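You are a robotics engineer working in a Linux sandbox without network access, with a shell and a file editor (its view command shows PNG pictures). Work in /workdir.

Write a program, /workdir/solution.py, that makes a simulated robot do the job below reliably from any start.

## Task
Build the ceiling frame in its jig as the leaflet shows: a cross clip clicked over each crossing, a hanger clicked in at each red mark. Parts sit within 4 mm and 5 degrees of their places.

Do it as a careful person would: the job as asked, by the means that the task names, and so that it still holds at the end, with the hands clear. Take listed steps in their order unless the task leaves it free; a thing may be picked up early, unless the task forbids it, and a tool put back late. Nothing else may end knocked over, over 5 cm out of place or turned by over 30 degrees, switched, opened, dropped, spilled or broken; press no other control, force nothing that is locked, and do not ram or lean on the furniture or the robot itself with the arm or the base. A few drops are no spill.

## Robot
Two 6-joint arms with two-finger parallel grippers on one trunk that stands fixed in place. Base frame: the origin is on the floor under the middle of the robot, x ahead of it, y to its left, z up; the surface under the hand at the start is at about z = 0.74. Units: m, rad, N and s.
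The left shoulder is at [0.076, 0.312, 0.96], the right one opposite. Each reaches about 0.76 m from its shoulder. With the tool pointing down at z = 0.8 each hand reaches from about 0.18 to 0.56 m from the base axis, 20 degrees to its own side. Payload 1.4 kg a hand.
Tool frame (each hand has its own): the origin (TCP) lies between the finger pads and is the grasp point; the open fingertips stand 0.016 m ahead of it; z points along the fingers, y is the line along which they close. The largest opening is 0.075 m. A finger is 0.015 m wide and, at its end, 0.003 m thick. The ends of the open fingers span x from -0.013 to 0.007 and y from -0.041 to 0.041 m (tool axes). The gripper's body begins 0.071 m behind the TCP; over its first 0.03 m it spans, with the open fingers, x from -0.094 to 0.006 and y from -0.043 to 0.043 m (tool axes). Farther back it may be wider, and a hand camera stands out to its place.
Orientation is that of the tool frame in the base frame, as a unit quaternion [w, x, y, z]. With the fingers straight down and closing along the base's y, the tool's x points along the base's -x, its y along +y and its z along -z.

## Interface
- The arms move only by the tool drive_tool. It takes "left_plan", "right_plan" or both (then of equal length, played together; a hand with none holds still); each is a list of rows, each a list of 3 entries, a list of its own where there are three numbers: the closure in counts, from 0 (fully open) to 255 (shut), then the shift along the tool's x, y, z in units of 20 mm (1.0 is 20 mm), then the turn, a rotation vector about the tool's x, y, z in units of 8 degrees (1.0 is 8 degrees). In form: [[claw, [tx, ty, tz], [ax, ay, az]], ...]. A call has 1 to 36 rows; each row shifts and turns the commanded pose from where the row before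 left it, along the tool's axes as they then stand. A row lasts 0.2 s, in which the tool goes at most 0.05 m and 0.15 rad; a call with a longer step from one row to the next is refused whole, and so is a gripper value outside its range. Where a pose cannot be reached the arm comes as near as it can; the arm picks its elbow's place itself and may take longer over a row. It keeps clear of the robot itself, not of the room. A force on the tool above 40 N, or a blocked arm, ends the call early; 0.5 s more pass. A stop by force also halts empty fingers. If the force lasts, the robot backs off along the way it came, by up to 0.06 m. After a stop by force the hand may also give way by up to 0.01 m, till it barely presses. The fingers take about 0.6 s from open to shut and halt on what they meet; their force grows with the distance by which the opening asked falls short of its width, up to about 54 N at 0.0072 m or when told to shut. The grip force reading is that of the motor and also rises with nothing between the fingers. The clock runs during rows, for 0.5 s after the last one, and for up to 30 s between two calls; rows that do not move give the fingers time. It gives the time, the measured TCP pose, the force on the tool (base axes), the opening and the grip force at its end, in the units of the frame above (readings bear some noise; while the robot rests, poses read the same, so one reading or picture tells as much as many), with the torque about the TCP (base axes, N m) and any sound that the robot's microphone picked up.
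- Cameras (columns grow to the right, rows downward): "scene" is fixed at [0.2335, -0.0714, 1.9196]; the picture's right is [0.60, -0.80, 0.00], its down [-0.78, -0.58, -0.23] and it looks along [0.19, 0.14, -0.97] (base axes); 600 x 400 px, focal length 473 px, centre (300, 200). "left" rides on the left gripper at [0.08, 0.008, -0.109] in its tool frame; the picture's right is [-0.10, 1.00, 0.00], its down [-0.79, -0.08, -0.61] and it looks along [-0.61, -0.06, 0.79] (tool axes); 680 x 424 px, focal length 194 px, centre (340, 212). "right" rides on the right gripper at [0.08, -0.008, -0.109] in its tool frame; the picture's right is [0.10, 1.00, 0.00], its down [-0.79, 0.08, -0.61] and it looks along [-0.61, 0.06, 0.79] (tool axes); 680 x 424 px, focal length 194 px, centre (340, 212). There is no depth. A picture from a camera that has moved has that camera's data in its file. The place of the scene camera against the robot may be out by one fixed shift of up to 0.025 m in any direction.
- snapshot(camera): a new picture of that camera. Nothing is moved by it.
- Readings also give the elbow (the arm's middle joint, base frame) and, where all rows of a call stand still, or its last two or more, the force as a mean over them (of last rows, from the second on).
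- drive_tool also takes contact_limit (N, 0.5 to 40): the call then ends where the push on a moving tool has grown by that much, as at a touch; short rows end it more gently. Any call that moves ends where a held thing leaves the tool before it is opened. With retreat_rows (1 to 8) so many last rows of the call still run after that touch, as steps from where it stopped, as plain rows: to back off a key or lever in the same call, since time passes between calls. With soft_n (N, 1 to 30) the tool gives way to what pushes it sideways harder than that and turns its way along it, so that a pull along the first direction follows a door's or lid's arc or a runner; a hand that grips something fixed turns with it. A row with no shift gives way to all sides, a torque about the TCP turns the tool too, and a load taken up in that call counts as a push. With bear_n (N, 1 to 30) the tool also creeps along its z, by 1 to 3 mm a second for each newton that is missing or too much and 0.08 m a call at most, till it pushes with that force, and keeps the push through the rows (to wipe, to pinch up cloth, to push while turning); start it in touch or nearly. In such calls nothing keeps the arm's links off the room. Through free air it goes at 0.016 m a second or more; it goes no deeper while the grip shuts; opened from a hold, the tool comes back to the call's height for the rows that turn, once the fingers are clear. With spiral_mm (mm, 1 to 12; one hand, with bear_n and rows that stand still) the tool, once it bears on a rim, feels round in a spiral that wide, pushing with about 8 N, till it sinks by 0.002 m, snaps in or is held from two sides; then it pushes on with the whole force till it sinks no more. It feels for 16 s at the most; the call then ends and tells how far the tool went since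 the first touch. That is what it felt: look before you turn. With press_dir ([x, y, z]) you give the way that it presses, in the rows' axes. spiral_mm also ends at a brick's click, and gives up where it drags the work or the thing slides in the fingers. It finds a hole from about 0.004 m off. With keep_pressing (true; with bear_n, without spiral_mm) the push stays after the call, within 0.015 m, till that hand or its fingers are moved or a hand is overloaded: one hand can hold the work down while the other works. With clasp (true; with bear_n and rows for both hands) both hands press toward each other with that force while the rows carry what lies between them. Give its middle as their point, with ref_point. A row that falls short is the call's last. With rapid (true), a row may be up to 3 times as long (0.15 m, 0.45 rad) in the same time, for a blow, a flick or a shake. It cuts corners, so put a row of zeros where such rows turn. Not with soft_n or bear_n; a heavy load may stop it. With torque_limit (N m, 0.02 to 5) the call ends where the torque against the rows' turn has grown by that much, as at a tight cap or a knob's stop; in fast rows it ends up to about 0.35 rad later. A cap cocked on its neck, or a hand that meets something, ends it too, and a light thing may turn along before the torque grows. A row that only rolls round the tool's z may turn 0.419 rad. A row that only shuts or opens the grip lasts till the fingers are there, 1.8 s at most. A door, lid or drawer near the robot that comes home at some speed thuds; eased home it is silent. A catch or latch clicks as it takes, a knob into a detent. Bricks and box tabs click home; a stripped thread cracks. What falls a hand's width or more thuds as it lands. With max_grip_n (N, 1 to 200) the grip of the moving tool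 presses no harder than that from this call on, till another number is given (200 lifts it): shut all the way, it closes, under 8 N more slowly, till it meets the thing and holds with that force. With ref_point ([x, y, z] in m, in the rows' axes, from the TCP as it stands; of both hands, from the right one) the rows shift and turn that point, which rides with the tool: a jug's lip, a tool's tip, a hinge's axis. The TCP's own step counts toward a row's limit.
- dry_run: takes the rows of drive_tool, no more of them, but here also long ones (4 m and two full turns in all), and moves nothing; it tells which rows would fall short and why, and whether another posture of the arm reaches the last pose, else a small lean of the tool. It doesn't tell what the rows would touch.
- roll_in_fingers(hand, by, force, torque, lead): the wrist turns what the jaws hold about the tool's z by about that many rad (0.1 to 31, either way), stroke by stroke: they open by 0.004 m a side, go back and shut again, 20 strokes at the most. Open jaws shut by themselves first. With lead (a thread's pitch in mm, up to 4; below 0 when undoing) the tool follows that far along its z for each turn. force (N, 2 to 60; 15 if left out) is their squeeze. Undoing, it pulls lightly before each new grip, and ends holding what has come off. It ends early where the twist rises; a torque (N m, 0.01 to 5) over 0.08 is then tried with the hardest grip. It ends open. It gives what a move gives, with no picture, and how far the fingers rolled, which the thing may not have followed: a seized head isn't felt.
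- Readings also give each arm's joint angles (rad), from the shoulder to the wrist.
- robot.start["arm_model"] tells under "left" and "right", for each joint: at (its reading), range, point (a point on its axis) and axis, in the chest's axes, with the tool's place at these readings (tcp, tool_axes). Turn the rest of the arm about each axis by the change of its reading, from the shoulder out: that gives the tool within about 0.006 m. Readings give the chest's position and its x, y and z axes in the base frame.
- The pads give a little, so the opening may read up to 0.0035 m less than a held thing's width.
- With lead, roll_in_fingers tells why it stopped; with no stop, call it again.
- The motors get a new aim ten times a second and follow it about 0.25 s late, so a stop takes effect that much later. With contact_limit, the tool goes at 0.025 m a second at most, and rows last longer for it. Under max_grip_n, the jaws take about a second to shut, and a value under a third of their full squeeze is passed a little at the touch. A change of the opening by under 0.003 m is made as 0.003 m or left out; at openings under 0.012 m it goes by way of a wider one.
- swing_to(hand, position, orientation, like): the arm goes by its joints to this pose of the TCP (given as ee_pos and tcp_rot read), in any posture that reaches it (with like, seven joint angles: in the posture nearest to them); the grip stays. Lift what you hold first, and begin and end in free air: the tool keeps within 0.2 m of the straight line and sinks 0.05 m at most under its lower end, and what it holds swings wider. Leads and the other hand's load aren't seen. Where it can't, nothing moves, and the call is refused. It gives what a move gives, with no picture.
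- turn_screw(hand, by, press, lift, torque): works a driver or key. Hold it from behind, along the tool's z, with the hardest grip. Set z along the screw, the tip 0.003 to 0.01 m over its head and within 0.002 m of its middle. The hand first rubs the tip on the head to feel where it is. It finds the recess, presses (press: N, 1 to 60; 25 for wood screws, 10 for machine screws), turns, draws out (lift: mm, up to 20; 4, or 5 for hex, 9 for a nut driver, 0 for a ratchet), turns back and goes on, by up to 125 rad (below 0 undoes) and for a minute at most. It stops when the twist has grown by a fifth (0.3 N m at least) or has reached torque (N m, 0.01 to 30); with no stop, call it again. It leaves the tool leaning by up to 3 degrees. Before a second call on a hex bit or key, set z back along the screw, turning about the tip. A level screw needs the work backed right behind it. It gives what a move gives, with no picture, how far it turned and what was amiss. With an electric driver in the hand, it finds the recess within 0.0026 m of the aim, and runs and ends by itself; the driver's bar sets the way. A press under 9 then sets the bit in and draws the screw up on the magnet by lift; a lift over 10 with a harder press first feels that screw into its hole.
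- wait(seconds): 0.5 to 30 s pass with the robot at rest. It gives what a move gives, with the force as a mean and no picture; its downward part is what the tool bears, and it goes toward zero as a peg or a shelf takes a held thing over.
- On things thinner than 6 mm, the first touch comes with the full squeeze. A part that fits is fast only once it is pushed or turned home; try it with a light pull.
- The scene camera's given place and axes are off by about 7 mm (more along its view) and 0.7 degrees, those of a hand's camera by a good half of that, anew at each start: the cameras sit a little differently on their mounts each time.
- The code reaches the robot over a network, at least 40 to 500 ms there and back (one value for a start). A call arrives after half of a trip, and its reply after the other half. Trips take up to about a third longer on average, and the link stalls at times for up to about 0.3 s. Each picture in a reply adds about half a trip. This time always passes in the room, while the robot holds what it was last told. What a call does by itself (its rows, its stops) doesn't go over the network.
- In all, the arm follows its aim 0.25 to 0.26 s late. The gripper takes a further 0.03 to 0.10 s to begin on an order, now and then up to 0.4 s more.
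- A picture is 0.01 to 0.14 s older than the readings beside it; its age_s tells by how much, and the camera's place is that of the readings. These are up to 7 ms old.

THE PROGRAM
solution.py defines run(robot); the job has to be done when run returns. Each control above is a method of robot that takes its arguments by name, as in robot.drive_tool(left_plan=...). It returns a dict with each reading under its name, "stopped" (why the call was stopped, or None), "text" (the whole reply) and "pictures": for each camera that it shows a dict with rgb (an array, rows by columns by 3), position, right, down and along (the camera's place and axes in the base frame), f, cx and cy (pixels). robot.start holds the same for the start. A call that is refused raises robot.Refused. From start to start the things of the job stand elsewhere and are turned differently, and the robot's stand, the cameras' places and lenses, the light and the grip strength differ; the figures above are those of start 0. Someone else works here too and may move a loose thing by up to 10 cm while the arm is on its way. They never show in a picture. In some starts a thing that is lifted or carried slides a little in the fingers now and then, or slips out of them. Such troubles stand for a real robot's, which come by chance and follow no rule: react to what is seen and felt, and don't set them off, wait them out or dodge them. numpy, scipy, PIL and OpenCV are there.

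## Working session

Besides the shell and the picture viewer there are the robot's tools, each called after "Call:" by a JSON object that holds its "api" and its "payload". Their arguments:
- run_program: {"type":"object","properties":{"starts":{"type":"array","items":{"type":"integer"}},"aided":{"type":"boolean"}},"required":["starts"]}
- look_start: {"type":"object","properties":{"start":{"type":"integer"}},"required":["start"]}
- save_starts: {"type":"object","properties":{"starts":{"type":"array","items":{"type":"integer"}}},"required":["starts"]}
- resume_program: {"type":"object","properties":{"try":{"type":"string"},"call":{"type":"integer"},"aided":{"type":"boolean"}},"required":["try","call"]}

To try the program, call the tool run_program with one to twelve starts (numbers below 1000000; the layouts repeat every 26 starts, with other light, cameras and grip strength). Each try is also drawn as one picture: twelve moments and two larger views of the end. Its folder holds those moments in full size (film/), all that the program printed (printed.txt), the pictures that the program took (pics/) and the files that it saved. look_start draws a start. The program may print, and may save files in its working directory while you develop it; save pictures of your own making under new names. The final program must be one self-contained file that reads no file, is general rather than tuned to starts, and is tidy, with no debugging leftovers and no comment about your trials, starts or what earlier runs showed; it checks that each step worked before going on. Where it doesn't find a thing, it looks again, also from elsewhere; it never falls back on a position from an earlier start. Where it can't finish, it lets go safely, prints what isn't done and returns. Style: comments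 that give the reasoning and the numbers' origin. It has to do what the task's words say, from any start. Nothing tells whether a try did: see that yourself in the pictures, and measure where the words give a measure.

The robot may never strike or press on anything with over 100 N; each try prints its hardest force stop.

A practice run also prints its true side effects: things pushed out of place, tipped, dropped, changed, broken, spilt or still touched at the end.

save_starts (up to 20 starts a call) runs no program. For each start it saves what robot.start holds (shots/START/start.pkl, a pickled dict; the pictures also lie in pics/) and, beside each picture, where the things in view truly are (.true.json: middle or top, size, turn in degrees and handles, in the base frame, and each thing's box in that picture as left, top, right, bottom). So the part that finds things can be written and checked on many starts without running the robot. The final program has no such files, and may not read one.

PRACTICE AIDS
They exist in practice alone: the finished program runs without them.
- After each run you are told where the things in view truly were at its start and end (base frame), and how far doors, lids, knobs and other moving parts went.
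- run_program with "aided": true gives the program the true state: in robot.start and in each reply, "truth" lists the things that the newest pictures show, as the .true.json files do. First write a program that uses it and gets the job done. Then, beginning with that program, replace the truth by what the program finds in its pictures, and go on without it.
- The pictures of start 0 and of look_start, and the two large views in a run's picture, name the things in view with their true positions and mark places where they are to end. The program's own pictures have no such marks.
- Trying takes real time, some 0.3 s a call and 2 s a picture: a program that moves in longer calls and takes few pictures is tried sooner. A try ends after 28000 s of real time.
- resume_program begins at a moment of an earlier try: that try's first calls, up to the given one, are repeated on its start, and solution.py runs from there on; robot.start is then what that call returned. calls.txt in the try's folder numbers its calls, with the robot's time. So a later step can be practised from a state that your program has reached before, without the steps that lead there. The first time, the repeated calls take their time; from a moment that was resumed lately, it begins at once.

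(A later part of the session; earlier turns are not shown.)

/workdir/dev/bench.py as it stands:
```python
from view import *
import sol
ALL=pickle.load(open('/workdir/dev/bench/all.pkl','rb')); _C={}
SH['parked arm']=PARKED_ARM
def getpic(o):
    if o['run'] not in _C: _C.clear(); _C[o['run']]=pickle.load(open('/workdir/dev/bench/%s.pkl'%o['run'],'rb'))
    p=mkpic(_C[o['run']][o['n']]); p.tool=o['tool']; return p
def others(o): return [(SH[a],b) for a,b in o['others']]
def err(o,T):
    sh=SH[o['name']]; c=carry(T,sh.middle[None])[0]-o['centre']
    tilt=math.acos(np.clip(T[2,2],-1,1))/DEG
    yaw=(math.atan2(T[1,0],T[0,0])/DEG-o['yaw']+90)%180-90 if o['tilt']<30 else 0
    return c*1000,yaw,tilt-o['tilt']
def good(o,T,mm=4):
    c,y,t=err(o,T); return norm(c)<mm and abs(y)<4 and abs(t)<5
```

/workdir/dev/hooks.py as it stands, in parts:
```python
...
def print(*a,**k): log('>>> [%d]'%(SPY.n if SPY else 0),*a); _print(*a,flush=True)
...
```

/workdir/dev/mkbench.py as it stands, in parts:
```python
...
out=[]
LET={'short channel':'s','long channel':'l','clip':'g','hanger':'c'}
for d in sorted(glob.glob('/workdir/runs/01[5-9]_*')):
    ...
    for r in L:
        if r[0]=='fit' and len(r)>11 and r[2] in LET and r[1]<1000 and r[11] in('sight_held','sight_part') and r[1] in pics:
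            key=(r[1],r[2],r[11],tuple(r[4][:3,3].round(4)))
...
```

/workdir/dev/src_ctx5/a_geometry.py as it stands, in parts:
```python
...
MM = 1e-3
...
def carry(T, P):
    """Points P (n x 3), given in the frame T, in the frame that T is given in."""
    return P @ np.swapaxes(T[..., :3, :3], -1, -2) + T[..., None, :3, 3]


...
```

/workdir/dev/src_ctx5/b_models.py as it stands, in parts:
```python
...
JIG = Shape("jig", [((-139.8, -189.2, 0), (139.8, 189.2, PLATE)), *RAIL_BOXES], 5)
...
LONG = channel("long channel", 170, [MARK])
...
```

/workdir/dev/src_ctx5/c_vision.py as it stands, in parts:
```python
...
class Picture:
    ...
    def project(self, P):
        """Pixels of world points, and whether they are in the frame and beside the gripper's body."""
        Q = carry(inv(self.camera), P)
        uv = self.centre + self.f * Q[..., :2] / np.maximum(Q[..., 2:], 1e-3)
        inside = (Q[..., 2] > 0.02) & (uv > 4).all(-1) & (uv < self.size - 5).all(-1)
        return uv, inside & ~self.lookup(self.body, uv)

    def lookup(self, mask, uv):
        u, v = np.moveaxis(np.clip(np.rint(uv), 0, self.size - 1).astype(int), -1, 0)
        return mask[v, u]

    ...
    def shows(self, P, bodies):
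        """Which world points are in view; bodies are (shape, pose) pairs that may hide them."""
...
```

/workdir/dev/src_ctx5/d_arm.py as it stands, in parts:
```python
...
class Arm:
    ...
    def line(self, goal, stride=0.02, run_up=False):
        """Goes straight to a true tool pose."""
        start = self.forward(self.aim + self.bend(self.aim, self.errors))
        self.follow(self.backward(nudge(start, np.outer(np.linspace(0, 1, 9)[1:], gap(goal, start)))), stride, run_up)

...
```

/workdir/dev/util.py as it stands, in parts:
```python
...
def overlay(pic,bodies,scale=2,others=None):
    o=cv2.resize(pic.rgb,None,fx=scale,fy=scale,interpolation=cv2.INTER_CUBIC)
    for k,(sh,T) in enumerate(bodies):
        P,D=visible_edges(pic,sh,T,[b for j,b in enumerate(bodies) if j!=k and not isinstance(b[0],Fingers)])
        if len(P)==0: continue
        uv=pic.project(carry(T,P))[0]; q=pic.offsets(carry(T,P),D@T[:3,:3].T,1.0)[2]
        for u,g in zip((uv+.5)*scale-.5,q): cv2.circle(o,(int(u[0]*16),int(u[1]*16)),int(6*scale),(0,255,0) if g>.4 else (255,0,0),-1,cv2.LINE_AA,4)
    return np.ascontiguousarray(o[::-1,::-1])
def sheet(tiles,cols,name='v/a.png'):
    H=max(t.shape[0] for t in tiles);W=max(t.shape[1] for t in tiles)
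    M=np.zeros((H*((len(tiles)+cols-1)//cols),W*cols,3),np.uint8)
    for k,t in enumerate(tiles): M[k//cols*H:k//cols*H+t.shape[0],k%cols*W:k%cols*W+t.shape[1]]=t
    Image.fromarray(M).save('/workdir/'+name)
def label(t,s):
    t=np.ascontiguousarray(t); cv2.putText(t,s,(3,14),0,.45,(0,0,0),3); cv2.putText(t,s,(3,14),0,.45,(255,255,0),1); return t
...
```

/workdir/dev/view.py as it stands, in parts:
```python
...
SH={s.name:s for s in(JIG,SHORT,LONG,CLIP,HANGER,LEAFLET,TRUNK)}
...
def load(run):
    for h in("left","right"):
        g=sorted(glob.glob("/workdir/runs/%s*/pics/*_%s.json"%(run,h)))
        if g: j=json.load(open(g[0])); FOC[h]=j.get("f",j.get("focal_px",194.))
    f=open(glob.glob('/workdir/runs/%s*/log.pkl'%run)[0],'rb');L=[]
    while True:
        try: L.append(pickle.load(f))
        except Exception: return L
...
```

```bash
cd /workdir/dev && export OMP_NUM_THREADS=1 OPENBLAS_NUM_THREADS=1; python - <<'EOF'
from bench import *
for nm in('short channel','long channel'):
    S=[o for o in ALL if o['name']==nm and o['who']=='sight_held' and o['jig']]
    for o in S:
        if not good(o,o['result']): c,y,t=err(o,o['result']); print(o['run'][2:].replace('_start','.'),o['n'],nm[0],c.round(),round(y),round(t),round(o['score'],2),end=' | ')
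    print()
EOF
cat ../runs/016_start1/calls.txt | head -3; ls -d ../runs/016_start1*
```

```text
5.15 54 s [-4. -1.  0.] 0 0 0.82 | 5.15 56 s [-10.   1.  -1.] -1 0 0.82 | 5.15 58 s [-10.  -0.  -1.] 0 0 0.83 | 5.15 61 s [-11.  -0.  -1.] 0 0 0.83 | 5.15 63 s [-24.   1.  -0.] 0 -1 0.86 | 5.15 65 s [-24.   1.   0.] 0 -1 0.86 | 5.15 68 s [-27.   1.  -2.] 0 0 0.87 | 5.15 70 s [-29.   1.  -1.] 0 -1 0.86 | 5.15 73 s [-31.   1.  -2.] 0 0 0.88 | 5.15 75 s [-31.   1.  -0.] 0 0 0.87 | 5.15 78 s [-35.   1.  -2.] 0 0 0.87 | 5.15 80 s [-35.   1.  -1.] 0 0 0.87 | 5.15 83 s [-38.   1.  -3.] 0 0 0.87 | 5.15 103 s [-5. -1. -0.] 0 0 0.81 | 5.15 105 s [-9.  1. -1.] 0 0 0.82 | 5.15 107 s [-9.  0. -1.] 0 -1 0.82 | 5.15 110 s [-11.  -0.  -1.] 0 0 0.84 | 5.15 112 s [-16.   0.  -0.] 0 0 0.84 | 5.15 114 s [-16.   0.   0.] 0 -1 0.83 | 5.15 117 s [-18.   0.  -1.] 0 0 0.84 | 5.15 119 s [-31.   2.  -0.] 0 0 0.86 | 5.15 121 s [-31.   1.   0.] 0 -1 0.87 | 5.15 124 s [-34.   1.  -2.] 0 0 0.87 | 5.15 126 s [-35.   2.  -0.] 0 0 0.86 | 5.15 128 s [-36.   1.  -1.] 0 -1 0.86 | 5.15 131 s [-37.   2.  -2.] 0 0 0.87 | 5.15 133 s [-36.   1.  -0.] 0 0 0.87 | 5.15 136 s [-39.   2.  -3.] 0 0 0.86 | 5.15 140 s [-42.   6.  -2.] 0 0 0.87 | 5.15 158 s [-21.   1.  -1.] 0 0 0.84 | 5.15 160 s [-21.   1.  -0.] 0 0 0.86 | 5.15 163 s [-25.   1.  -2.] 0 0 0.86 | 5.15 165 s [-27.   1.   0.] 0 1 0.86 | 5.15 167 s [-27.   1.  -1.] 0 -1 0.86 | 5.15 170 s [-30.   1.  -2.] 0 0 0.87 | 5.15 172 s [-31.   1.  -1.] 0 -1 0.87 | 5.15 175 s [-32.   1.  -2.] 0 0 0.87 | 5.15 177 s [-33.   1.  -1.] 0 0 0.86 | 5.15 179 s [-33.   1.  -0.] 0 -1 0.86 | 5.15 182 s [-36.   1.  -2.] 0 0 0.86 | 5.15 184 s [-38.   2.  -0.] 0 0 0.86 | 5.15 186 s [-38.   2.   0.] 0 -1 0.86 | 5.15 189 s [-41.   1.  -3.] 0 0 0.86 | 5.15 210 s [ 18. -43.  -0.] 0 1 0.72 |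 5.15 212 s [26. -1. -0.] 0 0 0.8 | 5.15 214 s [27. -1. -0.] 0 0 0.79 | 5.15 216 s [27. -1. -1.] 0 0 0.8 | 5.15 219 s [25. -1. -2.] 0 0 0.84 | 5.15 250 s [-41.  14.   1.] 0 0 0.72 | 5.15 252 s [-40.   2.   0.] 0 0 0.75 | 5.15 255 s [-40.   2.  -0.] 0 -1 0.75 | 5.15 258 s [-40.   1.  -3.] 0 0 0.73 | 5.15 260 s [-53.   2.  -0.] 0 0 0.74 | 5.15 262 s [-53.   2.  -0.] 0 -1 0.72 | 5.15 265 s [-54.   1.  -6.] 0 0 0.7 | 5.15 267 s [-62.   3.  -1.] 0 -1 0.7 | 5.15 269 s [-71.   2.  -1.] 0 -1 0.72 | 5.15 274 s [-70. -11.   1.] 0 -1 0.72 | 5.15 309 s [-59.  -8.   2.] 0 -1 0.67 | 5.15 311 s [-60.   3.   1.] 0 0 0.69 | 5.15 314 s [-59.   2.   0.] 0 -1 0.69 | 5.15 317 s [-59.   2.  -6.] 0 0 0.68 | 5.15 319 s [-74.   3.  -1.] 0 -1 0.67 | 5.15 321 s [-75.   2.  -1.] 0 -1 0.66 | 5.15 324 s [-78.   3.  -8.] 0 -1 0.63 | 5.15 365 s [-88.  -4.   3.] 0 0 0.57 | 5.15 367 s [-90.   4.   0.] 0 0 0.58 | 5.15 370 s [-92.   3.  -1.] 0 0 0.58 | 5.15 373 s [-92.   4.  -0.] 0 -2 0.58 | 5.15 376 s [-94.   2.  -8.] 0 -2 0.5 | 5.15 378 s [-112.    5.   -3.] 0 -2 0.54 | 5.15 385 s [-121.    6.  -11.] 0 -1 0.53 | 5.15 392 s [-130.    5.  -12.] 0 -2 0.49 | 6.1 108 s [ 35. -18.  -1.] -4 1 0.92 | 6.1 129 s [ 10. -15.  -0.] -4 0 0.92 | 6.1 131 s [  9. -15.  -1.] -4 0 0.91 | 6.1 134 s [  9. -15.  -0.] -4 1 0.92 | 6.1 149 s [ 28. -15.  -1.] -4 0 0.89 | 6.1 151 s [ 19. -15.  -1.] -4 0 0.9 | 6.1 153 s [ 18. -15.  -0.] -4 -1 0.89 | 6.1 156 s [ 18. -15.  -1.] -4 -1 0.92 | 6.1 181 s [ 34. -17.  -1.] -4 0 0.89 | 6.1 183 s [  1. -14.   0.] -4 -1 0.89 | 6.1 186 s [  1. -15.  -1.] -4 -1 0.91 | 6.1 188 s [  1. -14.  -0.] -4 -1 0.9 | 6.1 191 s [  1. -15.  -1.] -4 0 0.92 | 
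6.1 205 l [ -8. -14.  -0.] -4 0 0.8 | 6.1 207 l [  9. -11.   0.] -4 0 0.79 | 6.1 209 l [ 10. -11.  -1.] -4 0 0.81 | 6.1 212 l [ 10. -11.   0.] -4 0 0.8 | 6.1 214 l [ 10. -16.   1.] -4 0 0.81 | 6.1 217 l [ 10. -16.   0.] -4 -1 0.81 | 6.1 220 l [ 11. -15.   0.] -4 1 0.81 | 6.1 222 l [ 10. -15.   1.] -4 1 0.8 | 6.1 224 l [ 10. -16.   1.] -4 -1 0.8 | 6.1 227 l [ 11. -15.   0.] -4 1 0.79 | 6.1 229 l [ 10. -15.   1.] -4 -1 0.8 | 6.1 231 l [ 10. -15.   1.] -4 -1 0.8 | 6.1 236 l [ 10. -16.   1.] -4 -1 0.8 | 6.1 239 l [ 10. -15.   2.] -4 0 0.8 | 6.1 241 l [ 10. -15.   1.] -4 -1 0.8 | 6.1 244 l [ 10. -15.   1.] -4 -1 0.8 | 6.1 252 l [ -8. -21.  -1.] -4 0 0.8 | 6.1 278 l [-13. -11.  -1.] -5 0 0.77 | 6.1 280 l [ 10. -10.  -0.] -4 0 0.8 | 6.1 283 l [ 10. -11.   0.] -4 0 0.8 | 6.1 293 l [  9. -14.  -1.] -4 0 0.8 | 6.1 300 l [ 10. -11.  -0.] -4 0 0.8 | 6.1 349 l [-10. -20.  -1.] -4 0 0.78 | 6.1 351 l [  9. -19.   1.] -4 0 0.81 | 6.10 214 l [-0. -5.  1.] 0 0 0.81 | 6.10 217 l [-0. -6.  0.] 0 -1 0.81 | 6.10 220 l [-0. -5.  0.] 0 1 0.81 | 6.10 222 l [-0. -4.  1.] 0 1 0.8 | 6.10 224 l [-0. -6.  1.] 0 -1 0.8 | 6.10 227 l [ 0. -5.  0.] 0 1 0.79 | 6.10 229 l [-1. -5.  1.] 0 -1 0.8 | 6.10 231 l [-0. -5.  1.] 0 -1 0.8 | 6.10 236 l [-0. -5.  1.] 0 -1 0.8 | 6.10 239 l [-0. -5.  2.] 0 0 0.8 | 6.10 241 l [-0. -5.  1.] 0 -1 0.8 | 6.10 244 l [-0. -5.  1.] 0 -1 0.8 | 6.2 120 l [ 2.  3. -2.] 0 -1 0.82 | 6.22 143 l [-58.  -1.   1.] 0 -1 0.78 | 6.22 193 l [-41.  -3.  -0.] 0 0 0.78 | 6.22 208 l [-41.  -2.  -0.] 0 0 0.76 | 
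1 0.9 s drive_tool
2 1.2 s snapshot
3 3.7 s drive_tool
../runs/016_start1
../runs/016_start10
../runs/016_start15
```

```bash
cd /workdir/dev && export OMP_NUM_THREADS=1 OPENBLAS_NUM_THREADS=1; sed -i "s#'/workdir/runs/%s\*/log.pkl'#'/workdir/runs/%s/log.pkl'#; s#/workdir/runs/%s\*/pics#/workdir/runs/%s/pics#" view.py; python mkbench.py; python - <<'EOF'
from bench import *
S=[o for o in ALL if o['name']=='long channel' and o['who']=='sight_held' and o['jig']]
tiles=[]
for run,n in(('016_start10',217),('016_start22',193),('016_start6',181)):
    o=[o for o in S if o['run']==run and o['n']==n][0]; p=getpic(o)
    tiles+=[label(cv2.resize(p.rgb,None,fx=3.5,fy=3.5,interpolation=cv2.INTER_CUBIC)[::-1,::-1][450:,740:1640],run),overlay(p,[(LONG,o['result'])],3.5)[450:,740:1640]]
sheet([tiles[0],tiles[1],tiles[2],tiles[3]],2)
EOF
```

```text
015_start15 123 [0.01 0.01] -2.0 [0. 0.]
015_start18 83 [-0.   -0.01] -2.5 [0. 0.]
015_start22 41 [-0. -0.] 2.8 [ 0. -0.]
015_start5 no truth
016_start1 253 [-0.01 -0.  ] -0.8 [-0. -0.]
016_start10 204 [ 0.   -0.01] -4.8 [0. 0.]
016_start15 12 [0.01 0.01] -1.9 [0. 0.]
016_start2 392 [-0.   -0.01] -1.3 [-0.  0.]
016_start22 258 [-0. -0.] 2.8 [0. 0.]
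016_start3 237 [0.   0.01] 0.1 [ 0. -0.]
016_start6 494 [ 0.01 -0.  ] -1.4 [-0.  0.]
016_start7 195 [-0.    0.01] 0.2 [-0.  0.]Traceback (most recent call last):
  File "<stdin>", line 5, in <module>
IndexError: list index out of range
```

View /workdir/v/a.png

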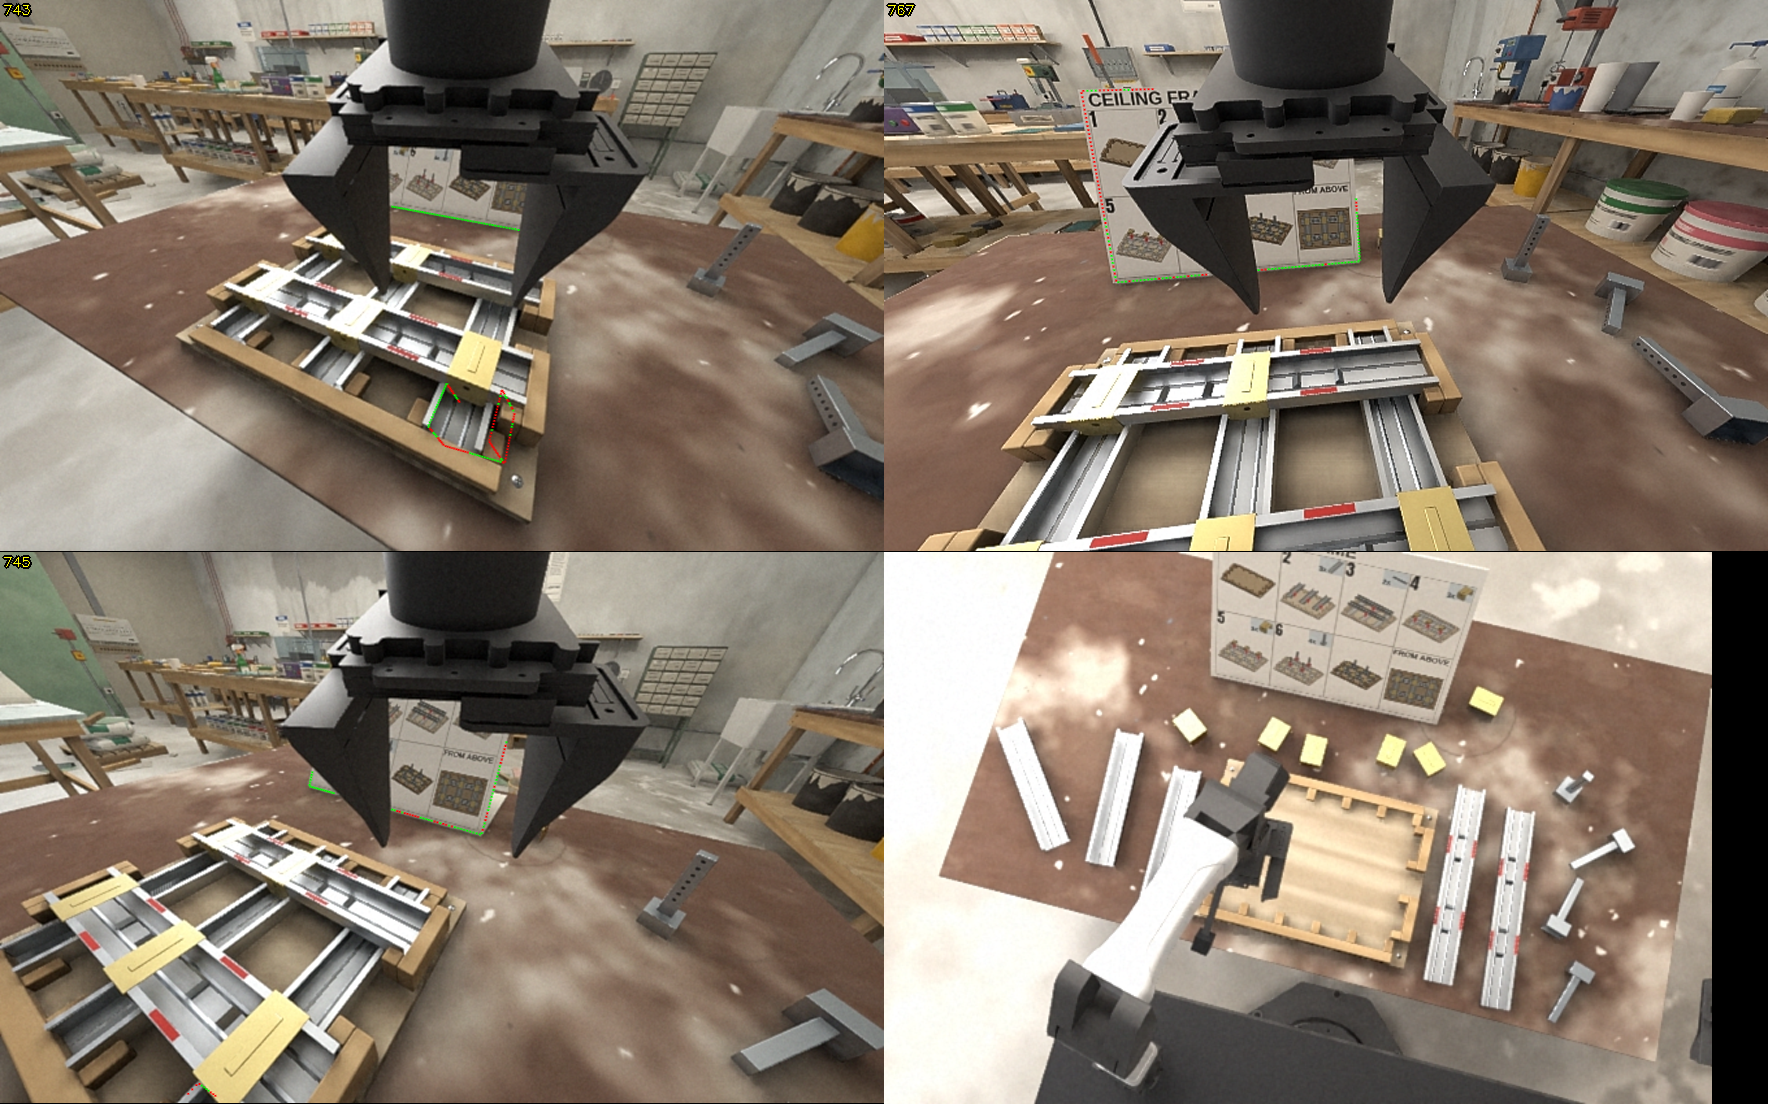

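```bash
cd /workdir/dev && export OMP_NUM_THREADS=1 OPENBLAS_NUM_THREADS=1; python - <<'EOF'
from bench import *
S=[o for o in ALL if o['name']=='long channel' and o['who']=='sight_held']
for o in S:
    if not good(o,o['result'],4 if o['jig'] else 8): c,y,t=err(o,o['result']); print(o['run'][2:].replace('_start','.'),o['n'],c.round(),round(y),round(t),round(o['score'],2),end=' | ')
tiles=[]
for run,n in(('016_start10',217),('016_start22',193)):
    o=[o for o in S if o['run']==run and o['n']==n][0]; p=getpic(o)
    tiles+=[label(cv2.resize(p.rgb,None,fx=3.2,fy=3.2,interpolation=cv2.INTER_CUBIC)[::-1,::-1][450:,640:1540],run),overlay(p,[(LONG,o['result'])],3.2)[450:,640:1540]]
sheet(tiles,2)
EOF
```

```text
6.10 214 [-0. -5.  1.] 0 0 0.81 | 6.10 217 [-0. -6.  0.] 0 -1 0.81 | 6.10 220 [-0. -5.  0.] 0 1 0.81 | 6.10 222 [-0. -4.  1.] 0 1 0.8 | 6.10 224 [-0. -6.  1.] 0 -1 0.8 | 6.10 227 [ 0. -5.  0.] 0 1 0.79 | 6.10 229 [-1. -5.  1.] 0 -1 0.8 | 6.10 231 [-0. -5.  1.] 0 -1 0.8 | 6.10 236 [-0. -5.  1.] 0 -1 0.8 | 6.10 239 [-0. -5.  2.] 0 0 0.8 | 6.10 241 [-0. -5.  1.] 0 -1 0.8 | 6.10 244 [-0. -5.  1.] 0 -1 0.8 | 6.2 120 [ 2.  3. -2.] 0 -1 0.82 | 6.22 143 [-58.  -1.   1.] 0 -1 0.78 | 6.22 145 [  3. -59.   2.] 0 0 0.73 | 6.22 148 [  3. -60.   1.] 0 -1 0.73 | 6.22 151 [  3. -58.  -4.] 0 0 0.74 | 6.22 153 [  3. -58.   0.] 0 0 0.72 | 6.22 156 [  3. -58.   0.] 0 -1 0.72 | 6.22 158 [  3. -59.  -0.] 0 -1 0.72 | 6.22 161 [  2. -58.  -3.] 0 1 0.72 | 6.22 163 [  2. -48.   2.] 0 -1 0.73 | 6.22 165 [  2. -46.   2.] 0 -1 0.73 | 6.22 167 [  3. -46.   2.] 0 -1 0.72 | 6.22 169 [  2. -46.   2.] 0 -1 0.73 | 6.22 172 [  2. -46.  -2.] 0 0 0.74 | 6.22 174 [  2. -46.   1.] 0 -1 0.72 | 6.22 177 [  2. -45.  -1.] 0 1 0.73 | 6.22 179 [  2. -42.   1.] 0 -1 0.73 | 6.22 182 [  1. -42.   2.] 0 -1 0.73 | 6.22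 185 [  1. -42.   2.] 0 -1 0.73 | 6.22 188 [  3. -41.  -1.] 0 1 0.75 | 6.22 193 [-41.  -3.  -0.] 0 0 0.78 | 6.22 208 [-41.  -2.  -0.] 0 0 0.76 | 6.22 210 [  2. -41.   1.] 0 1 0.72 | 6.22 213 [  2. -41.  -1.] 0 0 0.71 | 6.22 215 [  2. -41.  -0.] 0 -1 0.71 | 
```

View /workdir/v/a.png

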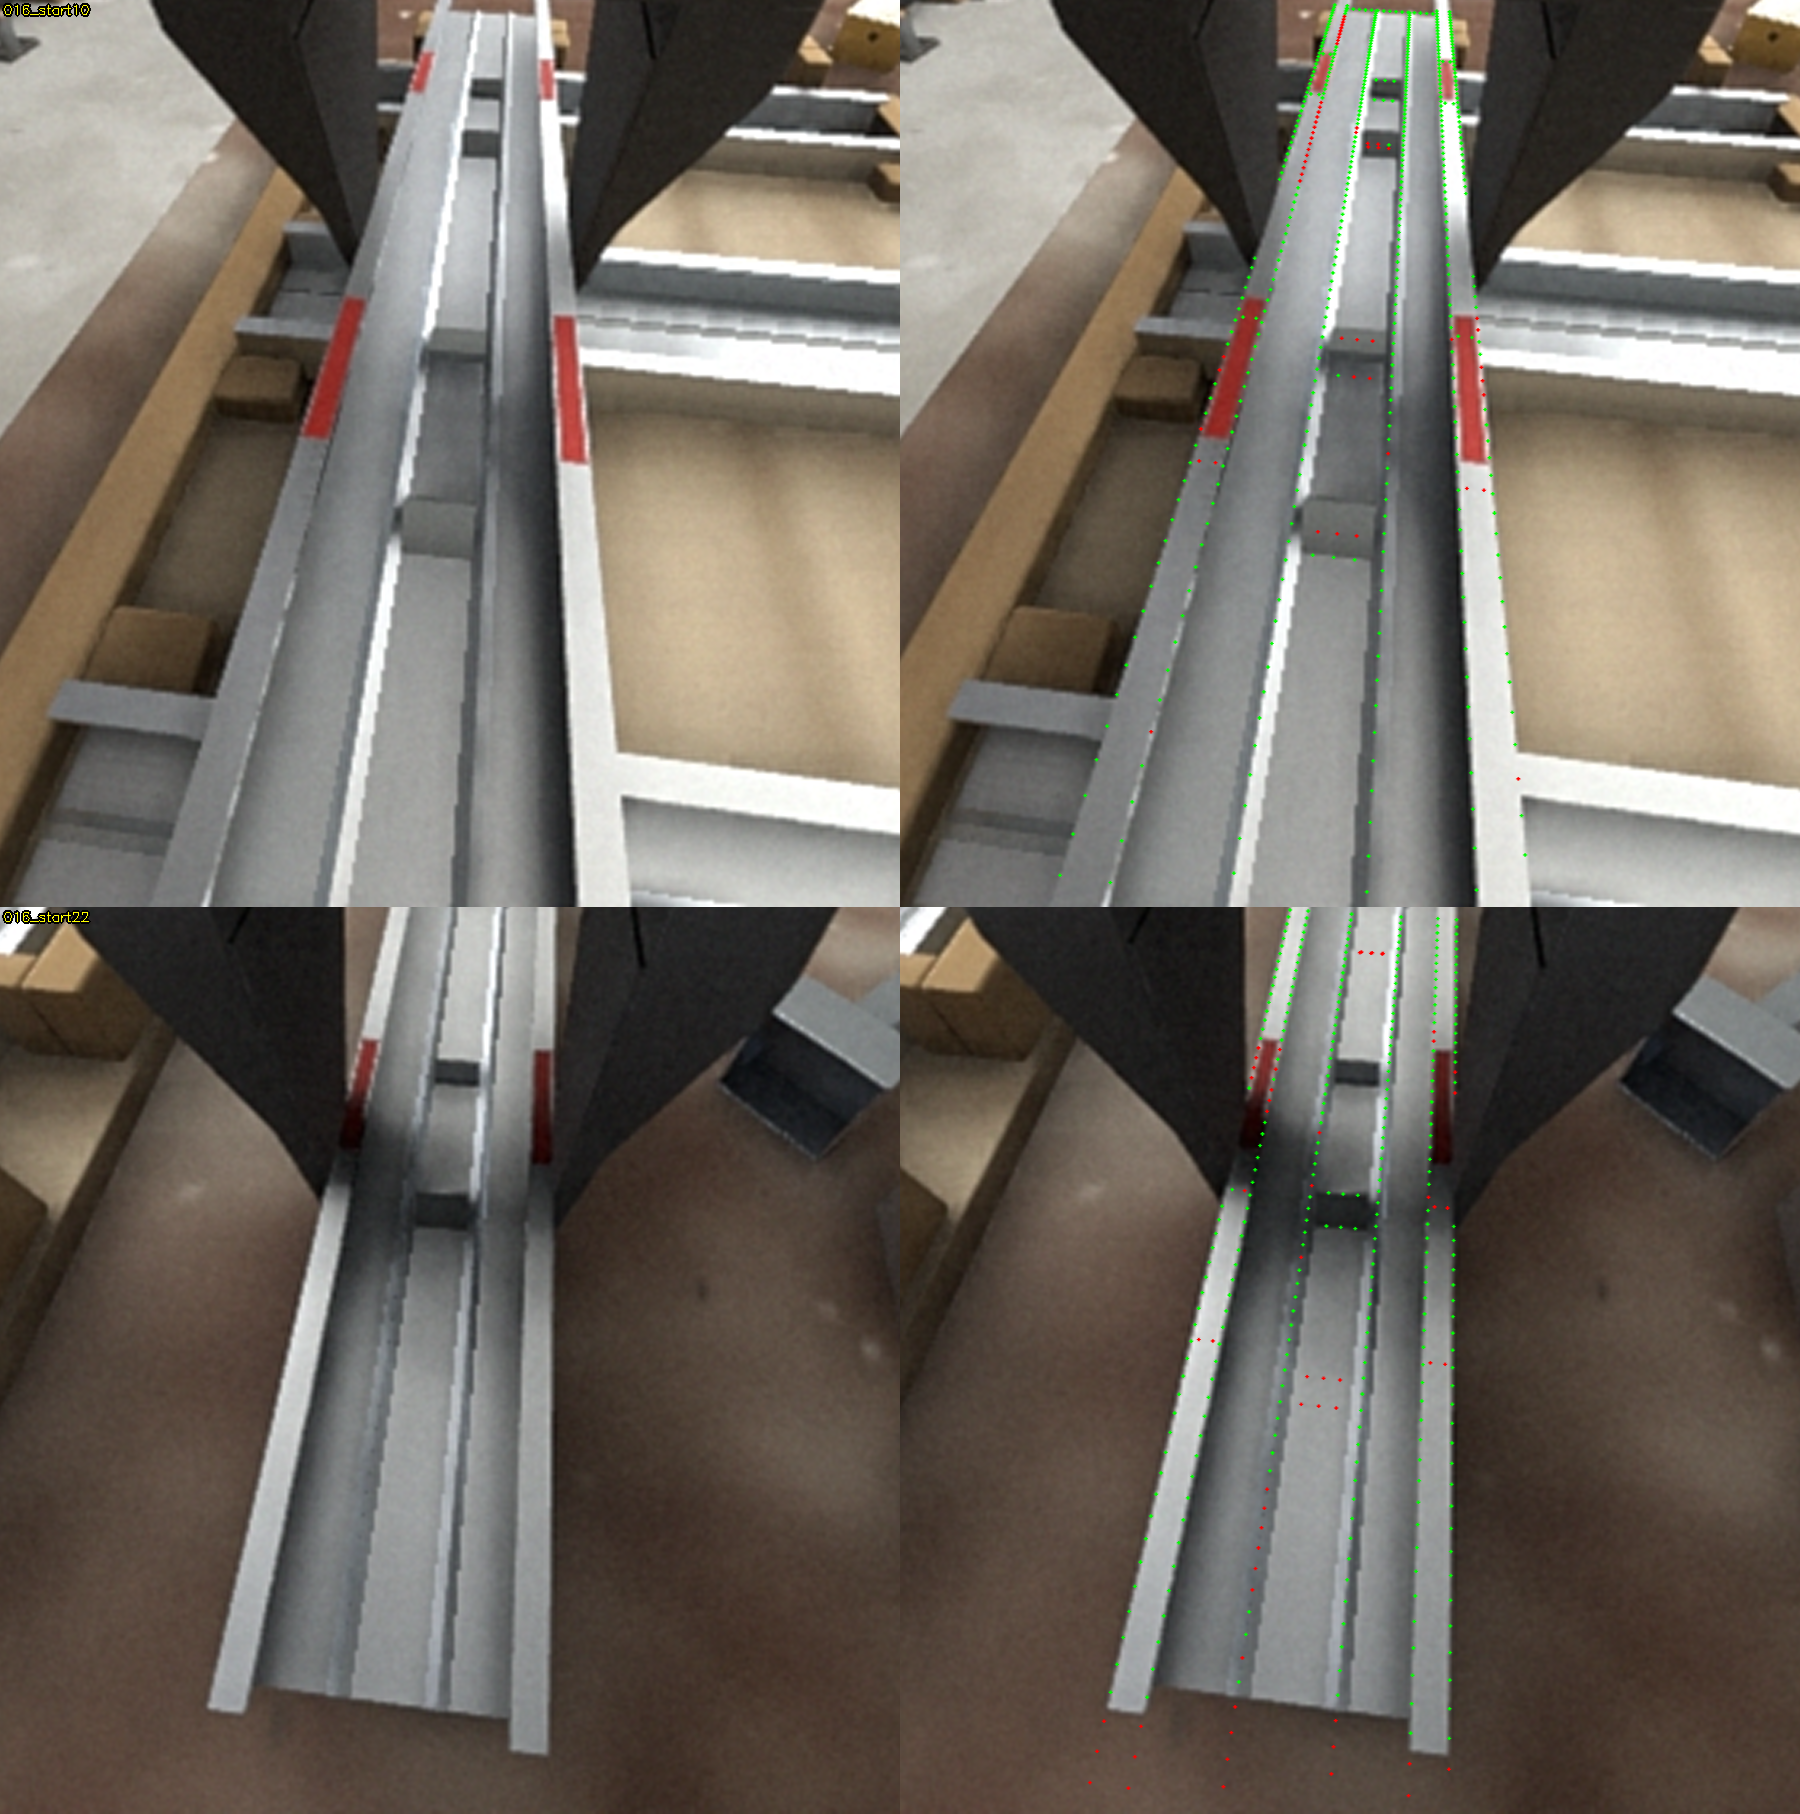

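```bash
cd /workdir/dev && export OMP_NUM_THREADS=1 OPENBLAS_NUM_THREADS=1; python - <<'EOF'
from bench import *
import collections
top=np.array([(x,y,28.3) for x in(-18,-6,6,18) for y in(-11,0,11)])*MM; leg=np.array([(x,y,z) for x in(-24.7,24.7) for y in(-11,0,11) for z in(7,19)])*MM
red=np.array([(s*62.5+d,y,18) for s in(-1,1) for d in(-9,0,9) for y in(-21,21)])*MM
lip=np.array([(x,y,18) for x in(-150,-100,-30,30,100,150) for y in(-21,21)])*MM
wood=np.array([(x,y,21.3) for x in(-129,129) for y in range(-150,151,50)]+[(x,y,11.6) for x in(-100,0,100) for y in(-62,62)])*MM
tab=np.array([(x,y,0) for x in(-100,0,100,180) for y in(-215,215)])*MM
D=collections.defaultdict(lambda:collections.defaultdict(list)); cnt=collections.Counter()
for o in ALL:
    if o['name'] in('clip','long channel') and good(o,o['result'],3 if o['jig'] else 6) and o['score']>.62:
        cnt[o['run'],o['name'],o['who']]+=1
        if cnt[o['run'],o['name'],o['who']]%4: continue
        p=getpic(o); ot=others(o); J=[b for b in ot if b[0] is JIG][0][1]
        sets=[('top',top,o['result']),('leg',leg,o['result'])] if o['name']=='clip' else [('red',red,o['result']),('lip',lip,o['result'])]
        for nm,P,T in sets+[('wood',wood,J),('tab',tab,J)]:
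            W=carry(T,P); s=p.shows(W,ot+([(SH[o['name']],o['result'])] if T is J else [])); D[nm][o['run']]+=list(p.lookup(p.colour,p.project(W[s])[0])/p.GRADES)
for nm in D:
    print(nm)
    for run,v in D[nm].items():
        v=np.array(v)
        if len(v)>5: print('  ',run,len(v),'L',np.percentile(v[:,0],[5,50,95]),'c1',np.percentile(v[:,1],[5,25,50,95]),'c2',np.percentile(v[:,2],[5,25,50,95]))
pickle.dump({k:np.concatenate([np.array(x).reshape(-1,3) for x in v.values()]) for k,v in D.items()},open('bench/col.pkl','wb'))
im=np.full((700,900,3),255,np.uint8)
for nm,c in(('tab',(120,60,200)),('wood',(0,160,255)),('lip',(100,100,100)),('red',(255,0,0)),('leg',(0,170,0)),('top',(220,170,0))):
    for v in D[nm].values():
        for a in v: cv2.circle(im,(int(200+a[1]*250),int(250-a[2]*250)),1,c,-1)
for k in range(-1,6): cv2.line(im,(200+k*125,0),(200+k*125,700),(200,200,200)); cv2.line(im,(0,250+(k-1)*125),(900,250+(k-1)*125),(200,200,200))
sheet([im],1)
EOF
```

```text
red
   015_start18 42 L [4.09 4.62 5.01] c1 [0.71 1.17 1.35 2.11] c2 [-0.89 -0.77 -0.64 -0.33]
   015_start22 24 L [4.36 4.59 4.72] c1 [1.31 1.49 1.76 2.23] c2 [-0.92 -0.87 -0.78 -0.62]
   016_start1 114 L [4.2  4.59 4.97] c1 [0.8  1.23 1.67 2.42] c2 [-0.93 -0.79 -0.62 -0.27]
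   016_start10 178 L [4.36 4.78 5.18] c1 [0.8  1.05 1.45 2.23] c2 [-0.92 -0.77 -0.61 -0.31]
   016_start2 146 L [4.21 4.7  5.15] c1 [0.46 0.77 1.12 2.31] c2 [-0.9  -0.73 -0.41 -0.15]
   016_start22 92 L [4.12 4.46 4.81] c1 [1.15 1.56 1.95 2.17] c2 [-0.92 -0.87 -0.81 -0.56]
   016_start3 86 L [4.16 4.59 4.87] c1 [1.27 1.49 1.72 2.34] c2 [-0.93 -0.87 -0.75 -0.56]
   016_start6 54 L [4.07 4.55 5.1 ] c1 [1.07 1.28 1.76 2.21] c2 [-1.   -0.89 -0.81 -0.54]
   016_start7 73 L [4.24 4.65 5.03] c1 [1.23 1.53 1.9  2.28] c2 [-0.96 -0.88 -0.82 -0.59]
lip
   015_start18 38 L [4.8  5.33 5.59] c1 [-0.12 -0.09 -0.05  0.02] c2 [-0.01  0.01  0.02  0.03]
   015_start22 11 L [4.82 5.13 5.37] c1 [-0.1  -0.08 -0.05 -0.02] c2 [-0.02  0.    0.01  0.03]
   016_start1 98 L [4.8  5.14 5.61] c1 [-0.06 -0.    0.1   0.25] c2 [0.   0.03 0.04 0.06]
   016_start10 139 L [4.84 5.32 5.61] c1 [-0.04 -0.    0.04  0.2 ] c2 [-0.01  0.    0.01  0.03]
   016_start2 123 L [4.69 5.08 5.6 ] c1 [0.04 0.14 0.2  0.52] c2 [-0.02 -0.    0.01  0.03]
   016_start22 55 L [4.75 5.12 5.46] c1 [-0.1  -0.08 -0.04  0.06] c2 [-0.01 -0.    0.01  0.02]
   016_start3 64 L [4.74 5.1  5.59] c1 [-0.05 -0.01  0.03  0.23] c2 [-0.01 -0.    0.01  0.04]
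   016_start6 37 L [4.61 4.9  5.61] c1 [-0.13 -0.05 -0.    0.14] c2 [-0.05 -0.03 -0.02  0.  ]
   016_start7 69 L [4.96 5.36 5.62] c1 [-0.12 -0.05 -0.02  0.07] c2 [0.   0.   0.01 0.03]
wood
   015_start18 45 L [4.43 5.06 5.25] c1 [0.44 0.47 0.78 0.87] c2 [0.07 0.09 0.11 0.14]
   015_start22 25 L [4.32 5.12 5.24] c1 [0.44 0.48 0.82 0.88] c2 [0.05 0.07 0.08 0.12]
   016_start1 228 L [4.72 4.95 5.11] c1 [0.57 0.81 0.95 1.08] c2 [0.08 0.11 0.12 0.15]
   016_start10 169 L [4.66 5.05 5.27] c1 [0.51 0.59 0.88 0.96] c2 [0.04 0.07 0.09 0.11]
   016_start2 289 L [4.51 4.98 5.18] c1 [0.68 0.87 1.08 1.15] c2 [0.02 0.05 0.08 0.11]
   016_start22 217 L [4.33 5.01 5.17] c1 [0.46 0.72 0.84 0.93] c2 [0.05 0.07 0.09 0.12]
   016_start3 204 L [4.53 5.05 5.27] c1 [0.52 0.82 0.9  1.06] c2 [0.04 0.07 0.09 0.13]
   016_start6 449 L [4.56 5.12 5.38] c1 [0.38 0.68 0.81 0.89] c2 [-0.01  0.03  0.05  0.07]
   016_start7 160 L [4.83 5.13 5.31] c1 [0.45 0.54 0.8  0.87] c2 [0.05 0.08 0.1  0.11]
tab
   015_start18 11 L [4.56 4.76 4.96] c1 [0.34 0.46 0.55 0.71] c2 [-0.06 -0.04 -0.    0.03]
   016_start1 77 L [4.38 4.72 5.06] c1 [0.44 0.54 0.64 0.88] c2 [-0.05 -0.01  0.01  0.05]
   016_start10 48 L [4.5  4.79 5.2 ] c1 [0.4  0.44 0.65 0.8 ] c2 [-0.1  -0.08 -0.01  0.03]
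   016_start2 104 L [4.32 4.57 5.03] c1 [0.59 0.72 0.84 0.97] c2 [-0.1  -0.09 -0.05  0.01]
   016_start22 64 L [4.38 4.61 5.02] c1 [0.36 0.62 0.69 0.79] c2 [-0.11 -0.08 -0.06  0.02]
   016_start3 46 L [4.43 4.67 4.94] c1 [0.43 0.52 0.64 0.91] c2 [-0.11 -0.09 -0.04  0.02]
   016_start6 162 L [4.43 4.94 5.26] c1 [0.33 0.41 0.48 0.62] c2 [-0.1  -0.08 -0.06 -0.03]
   016_start7 29 L [4.58 4.99 5.28] c1 [0.31 0.38 0.59 0.7 ] c2 [-0.07 -0.02  0.    0.04]
top
   016_start1 252 L [4.4  4.97 5.34] c1 [0.72 0.93 1.05 1.18] c2 [0.19 0.27 0.29 0.32]
   016_start10 152 L [4.49 5.06 5.37] c1 [0.83 0.94 0.97 1.05] c2 [0.21 0.24 0.26 0.29]
   016_start2 420 L [4.14 4.7  5.27] c1 [0.9  1.08 1.14 1.5 ] c2 [0.15 0.21 0.24 0.28]
   016_start22 236 L [4.23 4.84 5.46] c1 [0.51 0.88 0.95 1.29] c2 [0.19 0.24 0.27 0.3 ]
   016_start3 168 L [4.28 4.75 5.4 ] c1 [0.88 0.94 1.05 1.18] c2 [0.22 0.24 0.26 0.3 ]
   016_start6 684 L [4.37 4.9  5.5 ] c1 [0.43 0.87 0.91 1.03] c2 [0.14 0.21 0.22 0.26]
   016_start7 117 L [4.73 5.04 5.37] c1 [0.8  0.86 0.91 0.97] c2 [0.26 0.27 0.28 0.31]
leg
   016_start1 252 L [4.09 4.62 5.17] c1 [0.69 0.96 1.04 1.34] c2 [0.09 0.24 0.27 0.32]
   016_start10 144 L [3.72 4.52 5.33] c1 [0.52 0.95 1.04 1.5 ] c2 [0.04 0.23 0.25 0.3 ]
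   016_start2 412 L [3.83 4.53 5.18] c1 [0.82 1.04 1.13 1.58] c2 [0.03 0.16 0.23 0.27]
   016_start22 228 L [4.14 4.71 5.3 ] c1 [0.67 0.85 0.92 1.27] c2 [0.09 0.21 0.24 0.29]
   016_start3 159 L [3.97 4.65 5.29] c1 [0.62 0.91 1.03 1.46] c2 [0.12 0.21 0.23 0.29]
   016_start6 663 L [4.01 4.69 5.33] c1 [0.56 0.79 0.87 1.18] c2 [0.05 0.15 0.2  0.25]
   016_start7 99 L [4.43 4.9  5.37] c1 [0.72 0.84 0.89 0.98] c2 [0.11 0.22 0.26 0.29]
```

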